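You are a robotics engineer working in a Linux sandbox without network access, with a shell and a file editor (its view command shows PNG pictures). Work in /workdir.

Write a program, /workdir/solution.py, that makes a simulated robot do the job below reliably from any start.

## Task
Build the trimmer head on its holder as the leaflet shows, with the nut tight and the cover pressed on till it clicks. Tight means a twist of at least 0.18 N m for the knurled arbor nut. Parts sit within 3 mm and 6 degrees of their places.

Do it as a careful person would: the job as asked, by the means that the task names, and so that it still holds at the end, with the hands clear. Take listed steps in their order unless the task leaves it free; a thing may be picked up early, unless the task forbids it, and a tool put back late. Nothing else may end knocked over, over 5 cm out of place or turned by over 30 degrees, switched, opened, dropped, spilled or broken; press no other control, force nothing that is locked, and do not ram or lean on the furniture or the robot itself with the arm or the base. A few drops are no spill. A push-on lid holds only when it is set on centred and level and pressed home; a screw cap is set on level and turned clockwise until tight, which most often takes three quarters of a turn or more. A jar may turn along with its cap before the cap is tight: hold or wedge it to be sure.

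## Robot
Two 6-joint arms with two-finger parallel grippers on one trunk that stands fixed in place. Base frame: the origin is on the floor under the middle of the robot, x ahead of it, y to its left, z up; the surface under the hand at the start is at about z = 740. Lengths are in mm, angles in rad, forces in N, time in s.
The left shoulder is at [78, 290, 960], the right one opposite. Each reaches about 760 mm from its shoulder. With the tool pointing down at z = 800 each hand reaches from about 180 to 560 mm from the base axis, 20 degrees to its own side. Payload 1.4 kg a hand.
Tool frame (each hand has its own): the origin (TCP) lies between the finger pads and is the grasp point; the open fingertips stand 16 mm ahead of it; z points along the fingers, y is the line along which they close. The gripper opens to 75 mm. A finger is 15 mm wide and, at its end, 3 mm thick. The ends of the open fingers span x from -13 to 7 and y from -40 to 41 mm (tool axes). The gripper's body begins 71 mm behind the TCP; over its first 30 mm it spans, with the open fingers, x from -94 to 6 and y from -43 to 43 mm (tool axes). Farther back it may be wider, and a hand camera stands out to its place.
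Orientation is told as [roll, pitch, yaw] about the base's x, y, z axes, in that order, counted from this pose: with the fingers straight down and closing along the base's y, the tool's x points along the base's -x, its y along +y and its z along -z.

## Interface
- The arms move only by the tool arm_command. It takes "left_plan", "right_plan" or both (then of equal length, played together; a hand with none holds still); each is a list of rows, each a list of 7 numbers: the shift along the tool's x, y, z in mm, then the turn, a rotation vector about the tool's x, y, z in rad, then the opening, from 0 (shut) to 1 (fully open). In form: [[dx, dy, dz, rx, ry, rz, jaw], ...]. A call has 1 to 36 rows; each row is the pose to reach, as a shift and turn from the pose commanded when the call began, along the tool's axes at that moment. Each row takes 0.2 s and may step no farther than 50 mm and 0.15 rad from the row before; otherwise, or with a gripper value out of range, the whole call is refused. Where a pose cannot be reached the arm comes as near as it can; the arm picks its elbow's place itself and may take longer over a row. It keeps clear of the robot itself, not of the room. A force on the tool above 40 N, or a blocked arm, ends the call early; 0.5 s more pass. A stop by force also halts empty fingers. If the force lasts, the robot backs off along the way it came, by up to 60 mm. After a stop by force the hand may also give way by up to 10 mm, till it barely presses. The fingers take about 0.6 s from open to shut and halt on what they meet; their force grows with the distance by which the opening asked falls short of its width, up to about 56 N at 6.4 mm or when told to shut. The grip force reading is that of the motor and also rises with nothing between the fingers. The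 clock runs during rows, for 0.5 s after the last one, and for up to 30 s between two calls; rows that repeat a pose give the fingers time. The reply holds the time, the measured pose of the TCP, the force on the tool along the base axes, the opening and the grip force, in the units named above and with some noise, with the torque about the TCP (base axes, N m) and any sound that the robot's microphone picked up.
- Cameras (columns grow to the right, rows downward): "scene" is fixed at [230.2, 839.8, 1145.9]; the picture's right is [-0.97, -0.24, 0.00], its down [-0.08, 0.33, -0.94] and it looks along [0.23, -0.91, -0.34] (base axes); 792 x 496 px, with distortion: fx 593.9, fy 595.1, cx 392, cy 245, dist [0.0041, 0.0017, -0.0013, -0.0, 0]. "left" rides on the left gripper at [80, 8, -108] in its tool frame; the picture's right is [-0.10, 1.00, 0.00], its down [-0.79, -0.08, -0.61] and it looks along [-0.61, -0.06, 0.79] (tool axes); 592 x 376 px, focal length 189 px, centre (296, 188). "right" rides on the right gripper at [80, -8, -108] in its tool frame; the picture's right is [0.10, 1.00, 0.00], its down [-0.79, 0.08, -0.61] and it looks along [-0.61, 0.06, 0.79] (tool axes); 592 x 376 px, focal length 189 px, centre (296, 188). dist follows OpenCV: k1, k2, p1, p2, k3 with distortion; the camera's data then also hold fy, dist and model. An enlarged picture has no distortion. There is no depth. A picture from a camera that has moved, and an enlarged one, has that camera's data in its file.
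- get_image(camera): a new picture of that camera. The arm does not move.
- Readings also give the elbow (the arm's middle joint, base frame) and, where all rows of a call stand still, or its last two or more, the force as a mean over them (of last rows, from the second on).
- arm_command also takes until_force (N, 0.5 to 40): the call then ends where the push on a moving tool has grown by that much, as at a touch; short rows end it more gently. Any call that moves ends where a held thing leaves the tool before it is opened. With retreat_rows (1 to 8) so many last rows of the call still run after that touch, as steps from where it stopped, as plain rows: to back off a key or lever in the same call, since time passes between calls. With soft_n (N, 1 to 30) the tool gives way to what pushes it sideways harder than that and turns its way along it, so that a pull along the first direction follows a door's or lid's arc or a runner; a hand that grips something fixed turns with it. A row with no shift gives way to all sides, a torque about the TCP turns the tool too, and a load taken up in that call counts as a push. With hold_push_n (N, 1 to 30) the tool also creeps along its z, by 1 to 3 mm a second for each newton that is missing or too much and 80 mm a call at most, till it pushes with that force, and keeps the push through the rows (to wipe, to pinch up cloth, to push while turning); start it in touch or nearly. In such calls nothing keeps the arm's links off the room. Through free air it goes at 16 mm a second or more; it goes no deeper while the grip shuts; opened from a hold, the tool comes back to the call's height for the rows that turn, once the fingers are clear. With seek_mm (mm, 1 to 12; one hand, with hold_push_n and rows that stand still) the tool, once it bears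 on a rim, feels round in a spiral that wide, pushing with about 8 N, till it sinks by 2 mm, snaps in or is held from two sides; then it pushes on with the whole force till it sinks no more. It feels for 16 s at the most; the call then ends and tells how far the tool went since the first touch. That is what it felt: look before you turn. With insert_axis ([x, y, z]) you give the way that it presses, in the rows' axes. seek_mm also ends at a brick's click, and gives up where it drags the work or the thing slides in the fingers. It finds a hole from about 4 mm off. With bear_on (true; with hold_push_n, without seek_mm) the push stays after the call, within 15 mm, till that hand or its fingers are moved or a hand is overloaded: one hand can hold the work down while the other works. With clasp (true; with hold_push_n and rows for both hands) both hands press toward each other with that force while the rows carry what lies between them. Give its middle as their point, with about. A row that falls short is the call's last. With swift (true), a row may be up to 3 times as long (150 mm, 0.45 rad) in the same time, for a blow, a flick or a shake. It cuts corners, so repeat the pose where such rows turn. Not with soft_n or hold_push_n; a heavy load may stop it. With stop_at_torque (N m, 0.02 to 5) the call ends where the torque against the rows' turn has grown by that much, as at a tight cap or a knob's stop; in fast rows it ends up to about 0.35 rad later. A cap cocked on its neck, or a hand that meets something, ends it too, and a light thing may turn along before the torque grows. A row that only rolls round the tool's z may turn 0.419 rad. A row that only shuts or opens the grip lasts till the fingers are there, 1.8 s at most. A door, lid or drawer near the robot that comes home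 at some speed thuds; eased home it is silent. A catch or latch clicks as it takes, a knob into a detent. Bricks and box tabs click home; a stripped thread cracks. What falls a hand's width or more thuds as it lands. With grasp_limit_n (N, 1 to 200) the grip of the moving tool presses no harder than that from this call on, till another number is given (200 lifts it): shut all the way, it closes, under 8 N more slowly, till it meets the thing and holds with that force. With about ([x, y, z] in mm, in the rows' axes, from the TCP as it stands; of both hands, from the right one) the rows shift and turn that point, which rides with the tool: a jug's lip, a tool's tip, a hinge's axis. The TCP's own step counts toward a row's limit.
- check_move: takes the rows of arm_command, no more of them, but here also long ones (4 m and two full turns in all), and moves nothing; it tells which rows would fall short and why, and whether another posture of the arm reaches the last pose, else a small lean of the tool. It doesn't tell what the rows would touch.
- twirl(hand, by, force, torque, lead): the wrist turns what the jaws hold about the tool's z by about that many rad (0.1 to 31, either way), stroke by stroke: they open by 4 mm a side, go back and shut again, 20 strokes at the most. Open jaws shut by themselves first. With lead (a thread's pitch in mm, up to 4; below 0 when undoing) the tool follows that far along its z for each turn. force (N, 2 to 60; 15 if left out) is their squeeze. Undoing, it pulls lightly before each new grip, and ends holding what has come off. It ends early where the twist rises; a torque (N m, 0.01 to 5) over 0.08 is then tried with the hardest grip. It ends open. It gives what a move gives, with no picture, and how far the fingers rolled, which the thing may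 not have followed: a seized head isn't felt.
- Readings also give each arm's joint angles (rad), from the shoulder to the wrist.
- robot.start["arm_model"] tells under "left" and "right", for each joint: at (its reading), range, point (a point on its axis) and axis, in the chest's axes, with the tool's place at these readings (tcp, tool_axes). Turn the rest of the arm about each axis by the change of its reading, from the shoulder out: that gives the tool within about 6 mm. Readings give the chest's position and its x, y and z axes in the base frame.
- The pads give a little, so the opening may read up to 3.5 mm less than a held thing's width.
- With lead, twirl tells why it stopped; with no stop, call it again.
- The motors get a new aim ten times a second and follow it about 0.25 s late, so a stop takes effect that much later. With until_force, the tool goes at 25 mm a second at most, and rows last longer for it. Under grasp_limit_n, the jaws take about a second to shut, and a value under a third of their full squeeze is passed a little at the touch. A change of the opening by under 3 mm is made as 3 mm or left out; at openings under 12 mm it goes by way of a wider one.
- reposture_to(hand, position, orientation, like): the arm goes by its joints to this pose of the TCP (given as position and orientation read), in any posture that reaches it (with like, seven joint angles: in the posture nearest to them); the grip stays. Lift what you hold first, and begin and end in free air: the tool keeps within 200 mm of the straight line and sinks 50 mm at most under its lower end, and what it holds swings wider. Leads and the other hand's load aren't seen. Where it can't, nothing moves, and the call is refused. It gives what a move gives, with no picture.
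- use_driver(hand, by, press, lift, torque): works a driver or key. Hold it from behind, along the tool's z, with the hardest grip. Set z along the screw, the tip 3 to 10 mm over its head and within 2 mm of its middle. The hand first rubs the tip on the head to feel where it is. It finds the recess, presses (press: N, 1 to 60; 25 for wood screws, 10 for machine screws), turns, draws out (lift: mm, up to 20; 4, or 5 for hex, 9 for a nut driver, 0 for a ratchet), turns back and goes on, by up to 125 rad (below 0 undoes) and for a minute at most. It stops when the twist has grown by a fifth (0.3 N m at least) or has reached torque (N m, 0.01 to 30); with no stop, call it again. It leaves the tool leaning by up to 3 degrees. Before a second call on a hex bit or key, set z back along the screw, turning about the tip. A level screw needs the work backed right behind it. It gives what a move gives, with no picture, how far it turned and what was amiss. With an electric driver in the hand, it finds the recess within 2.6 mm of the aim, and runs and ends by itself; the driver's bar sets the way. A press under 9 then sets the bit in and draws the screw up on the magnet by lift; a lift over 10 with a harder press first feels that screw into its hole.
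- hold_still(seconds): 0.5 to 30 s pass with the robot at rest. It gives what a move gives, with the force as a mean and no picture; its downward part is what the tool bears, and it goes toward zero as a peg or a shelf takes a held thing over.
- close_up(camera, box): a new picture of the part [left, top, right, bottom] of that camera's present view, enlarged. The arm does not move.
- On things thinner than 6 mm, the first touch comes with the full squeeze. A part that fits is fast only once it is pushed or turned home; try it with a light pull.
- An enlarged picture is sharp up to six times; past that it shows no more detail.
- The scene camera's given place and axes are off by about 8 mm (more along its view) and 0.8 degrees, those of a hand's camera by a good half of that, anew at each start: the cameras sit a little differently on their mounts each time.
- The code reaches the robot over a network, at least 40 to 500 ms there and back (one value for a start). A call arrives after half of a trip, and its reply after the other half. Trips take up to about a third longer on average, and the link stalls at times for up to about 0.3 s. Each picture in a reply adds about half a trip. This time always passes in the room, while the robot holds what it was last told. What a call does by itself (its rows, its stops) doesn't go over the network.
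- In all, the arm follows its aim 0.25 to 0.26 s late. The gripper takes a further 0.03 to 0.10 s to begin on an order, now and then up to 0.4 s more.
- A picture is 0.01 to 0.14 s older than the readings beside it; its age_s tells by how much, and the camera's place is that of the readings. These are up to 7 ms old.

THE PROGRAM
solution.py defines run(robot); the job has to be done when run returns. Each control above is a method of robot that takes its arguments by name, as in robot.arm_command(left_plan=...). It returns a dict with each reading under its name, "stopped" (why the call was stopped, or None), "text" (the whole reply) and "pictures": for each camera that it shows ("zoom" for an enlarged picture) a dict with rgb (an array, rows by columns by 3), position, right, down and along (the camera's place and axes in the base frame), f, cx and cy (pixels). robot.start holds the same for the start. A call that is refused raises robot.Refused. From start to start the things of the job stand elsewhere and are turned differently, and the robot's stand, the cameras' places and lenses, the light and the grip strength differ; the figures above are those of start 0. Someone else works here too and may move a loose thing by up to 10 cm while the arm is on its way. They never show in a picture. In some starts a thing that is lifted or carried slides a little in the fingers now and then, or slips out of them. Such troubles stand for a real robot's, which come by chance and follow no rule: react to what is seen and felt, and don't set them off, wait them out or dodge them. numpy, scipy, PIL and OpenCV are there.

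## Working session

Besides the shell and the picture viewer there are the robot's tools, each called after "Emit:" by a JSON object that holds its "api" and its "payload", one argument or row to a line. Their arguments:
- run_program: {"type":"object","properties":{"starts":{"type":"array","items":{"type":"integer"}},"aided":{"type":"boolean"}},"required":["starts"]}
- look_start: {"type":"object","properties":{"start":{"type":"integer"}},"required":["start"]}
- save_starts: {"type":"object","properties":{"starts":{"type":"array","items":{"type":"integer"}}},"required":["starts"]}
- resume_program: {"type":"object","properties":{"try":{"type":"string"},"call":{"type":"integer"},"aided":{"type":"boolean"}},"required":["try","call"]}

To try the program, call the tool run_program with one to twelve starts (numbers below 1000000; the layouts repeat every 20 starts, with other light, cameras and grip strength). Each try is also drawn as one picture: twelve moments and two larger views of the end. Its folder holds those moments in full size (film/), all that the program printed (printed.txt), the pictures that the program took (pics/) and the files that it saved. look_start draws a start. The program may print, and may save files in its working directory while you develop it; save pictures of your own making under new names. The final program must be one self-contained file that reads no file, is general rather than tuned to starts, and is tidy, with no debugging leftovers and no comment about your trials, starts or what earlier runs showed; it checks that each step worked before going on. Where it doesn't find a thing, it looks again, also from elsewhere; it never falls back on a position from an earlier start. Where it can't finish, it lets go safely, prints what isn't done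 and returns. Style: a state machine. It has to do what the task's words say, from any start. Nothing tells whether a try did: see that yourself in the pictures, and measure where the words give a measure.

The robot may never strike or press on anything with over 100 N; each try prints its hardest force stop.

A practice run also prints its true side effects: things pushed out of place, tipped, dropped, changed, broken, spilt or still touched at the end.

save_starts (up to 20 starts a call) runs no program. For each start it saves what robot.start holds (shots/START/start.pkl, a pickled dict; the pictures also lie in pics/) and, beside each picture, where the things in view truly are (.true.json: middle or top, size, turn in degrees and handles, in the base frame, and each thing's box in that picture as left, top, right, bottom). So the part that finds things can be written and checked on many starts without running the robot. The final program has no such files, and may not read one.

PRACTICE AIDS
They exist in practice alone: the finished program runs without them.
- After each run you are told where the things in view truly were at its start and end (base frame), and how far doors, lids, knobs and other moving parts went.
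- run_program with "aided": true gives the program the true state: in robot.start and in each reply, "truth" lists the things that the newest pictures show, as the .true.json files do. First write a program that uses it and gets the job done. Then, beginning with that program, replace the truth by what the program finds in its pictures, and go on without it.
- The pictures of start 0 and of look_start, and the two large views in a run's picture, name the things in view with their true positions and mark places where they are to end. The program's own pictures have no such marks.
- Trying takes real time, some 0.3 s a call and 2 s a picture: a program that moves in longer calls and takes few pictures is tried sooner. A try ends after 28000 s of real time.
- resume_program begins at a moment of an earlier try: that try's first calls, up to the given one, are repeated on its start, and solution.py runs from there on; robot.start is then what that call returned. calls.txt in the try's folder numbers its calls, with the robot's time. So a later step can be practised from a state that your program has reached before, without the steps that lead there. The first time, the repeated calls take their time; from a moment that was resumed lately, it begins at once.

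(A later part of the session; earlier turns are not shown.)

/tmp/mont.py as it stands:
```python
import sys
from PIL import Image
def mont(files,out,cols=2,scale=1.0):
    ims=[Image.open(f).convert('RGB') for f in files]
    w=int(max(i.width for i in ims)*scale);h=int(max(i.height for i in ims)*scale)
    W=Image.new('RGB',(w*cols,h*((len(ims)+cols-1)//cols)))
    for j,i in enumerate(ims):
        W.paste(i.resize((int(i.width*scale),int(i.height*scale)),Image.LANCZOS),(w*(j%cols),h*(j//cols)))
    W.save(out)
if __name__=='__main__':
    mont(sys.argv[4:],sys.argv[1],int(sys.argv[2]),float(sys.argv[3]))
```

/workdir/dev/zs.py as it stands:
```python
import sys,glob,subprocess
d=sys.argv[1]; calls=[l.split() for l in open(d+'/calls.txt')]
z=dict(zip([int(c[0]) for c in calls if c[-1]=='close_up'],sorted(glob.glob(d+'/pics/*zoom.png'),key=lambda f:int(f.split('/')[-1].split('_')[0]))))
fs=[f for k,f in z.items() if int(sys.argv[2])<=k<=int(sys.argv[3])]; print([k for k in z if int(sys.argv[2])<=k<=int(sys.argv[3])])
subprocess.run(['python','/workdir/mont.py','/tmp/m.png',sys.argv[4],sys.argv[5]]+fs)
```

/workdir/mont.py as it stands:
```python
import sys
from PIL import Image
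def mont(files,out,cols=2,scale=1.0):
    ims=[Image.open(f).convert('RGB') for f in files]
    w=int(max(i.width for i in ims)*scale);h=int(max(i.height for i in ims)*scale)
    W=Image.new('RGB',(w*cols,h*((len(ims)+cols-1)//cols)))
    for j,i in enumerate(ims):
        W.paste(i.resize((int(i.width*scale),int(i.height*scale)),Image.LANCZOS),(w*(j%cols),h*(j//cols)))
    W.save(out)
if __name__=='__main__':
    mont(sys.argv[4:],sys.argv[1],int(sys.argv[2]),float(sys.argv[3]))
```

View /tmp/m.png

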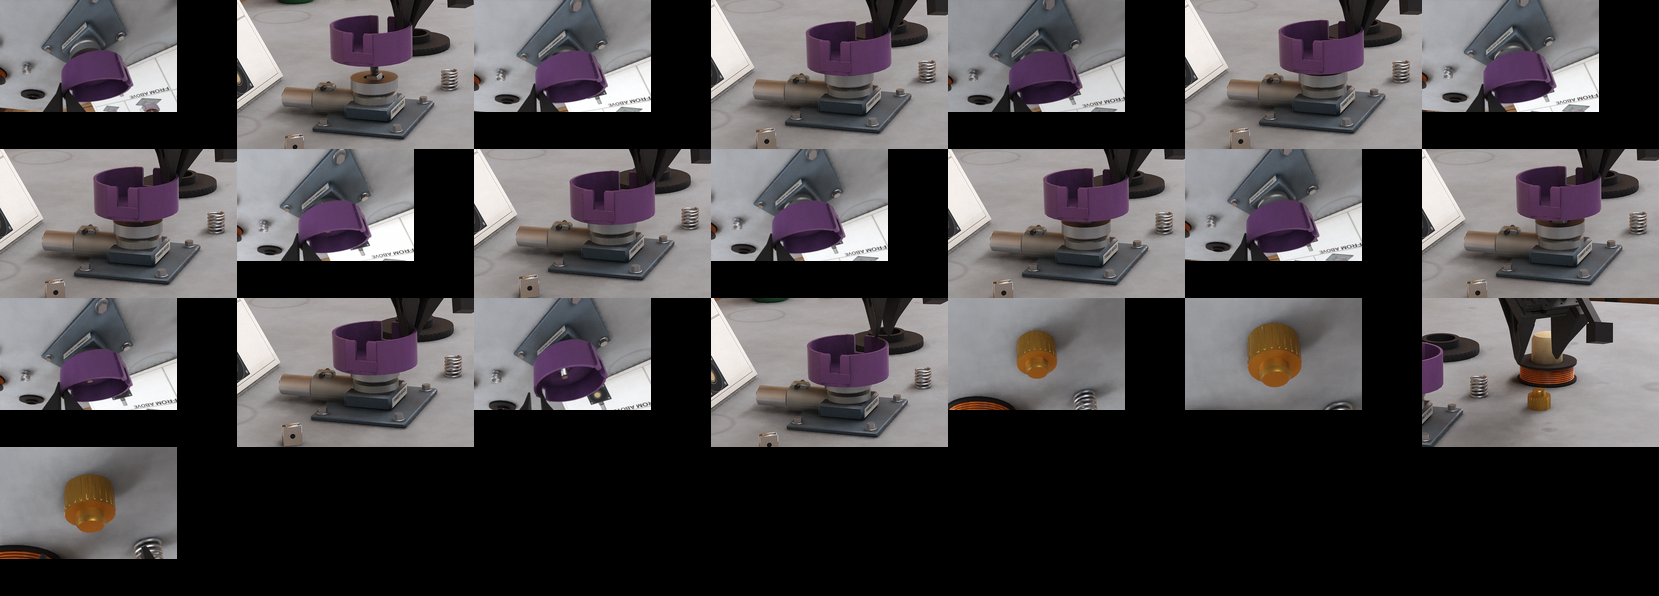

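```bash
cd /workdir && python dev/zs.py runs/051_start41007 140 185 7 0.3; sed -n 140,160p runs/051_start41007/calls.txt | tr '\n' ';'
```

```text
[140, 141, 151, 152, 153, 154, 155, 156, 157, 158, 161, 162, 163, 165, 166, 173, 174, 178, 179, 180, 184, 185]
140 238.3 s close_up;141 238.5 s close_up;142 240.7 s arm_command;143 244.6 s arm_command;144 246.0 s arm_command;145 247.5 s arm_command;146 248.3 s reposture_to;147 249.8 s arm_command;148 251.3 s arm_command;149 257.0 s arm_command;150 257.9 s reposture_to;151 258.0 s close_up;152 258.2 s close_up;153 260.1 s close_up;154 261.7 s close_up;155 280.4 s close_up;156 284.4 s close_up;157 292.9 s close_up;158 301.0 s close_up;159 306.6 s arm_command;160 308.1 s arm_command;
```

View /tmp/m.png

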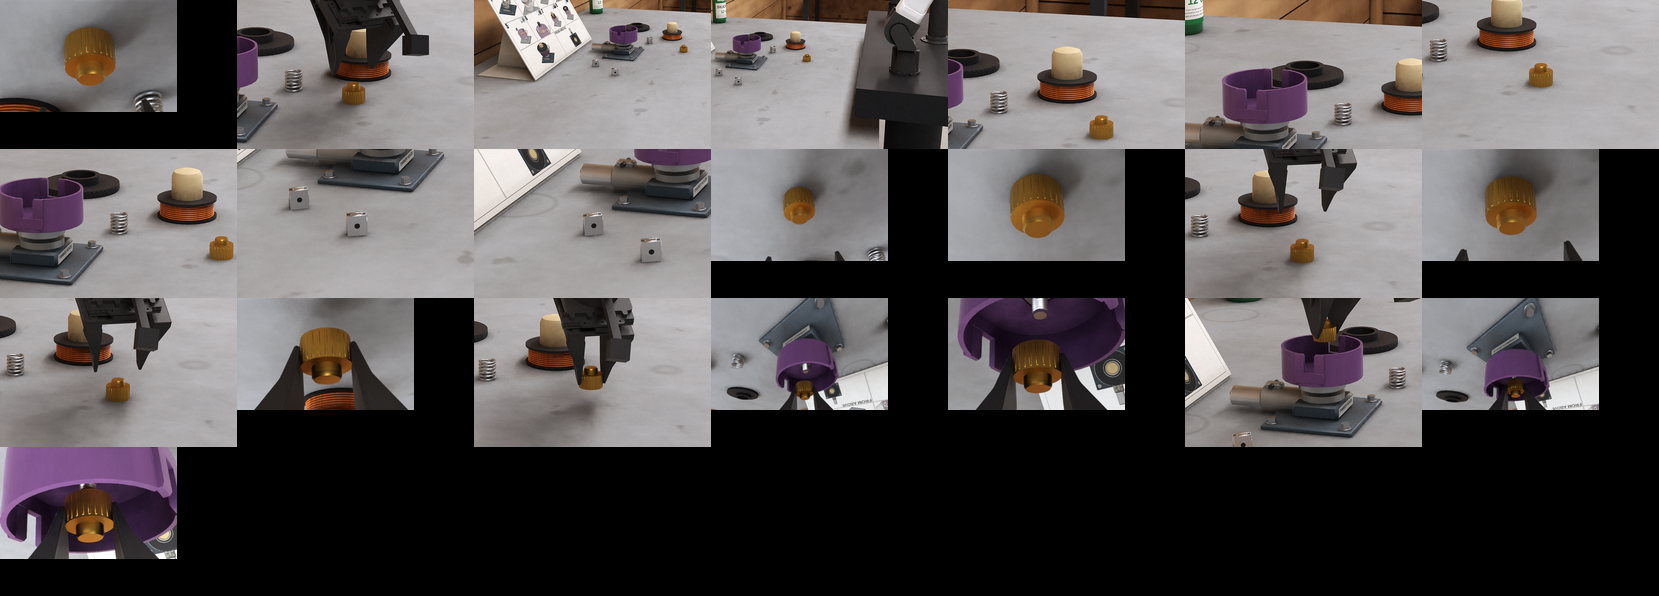

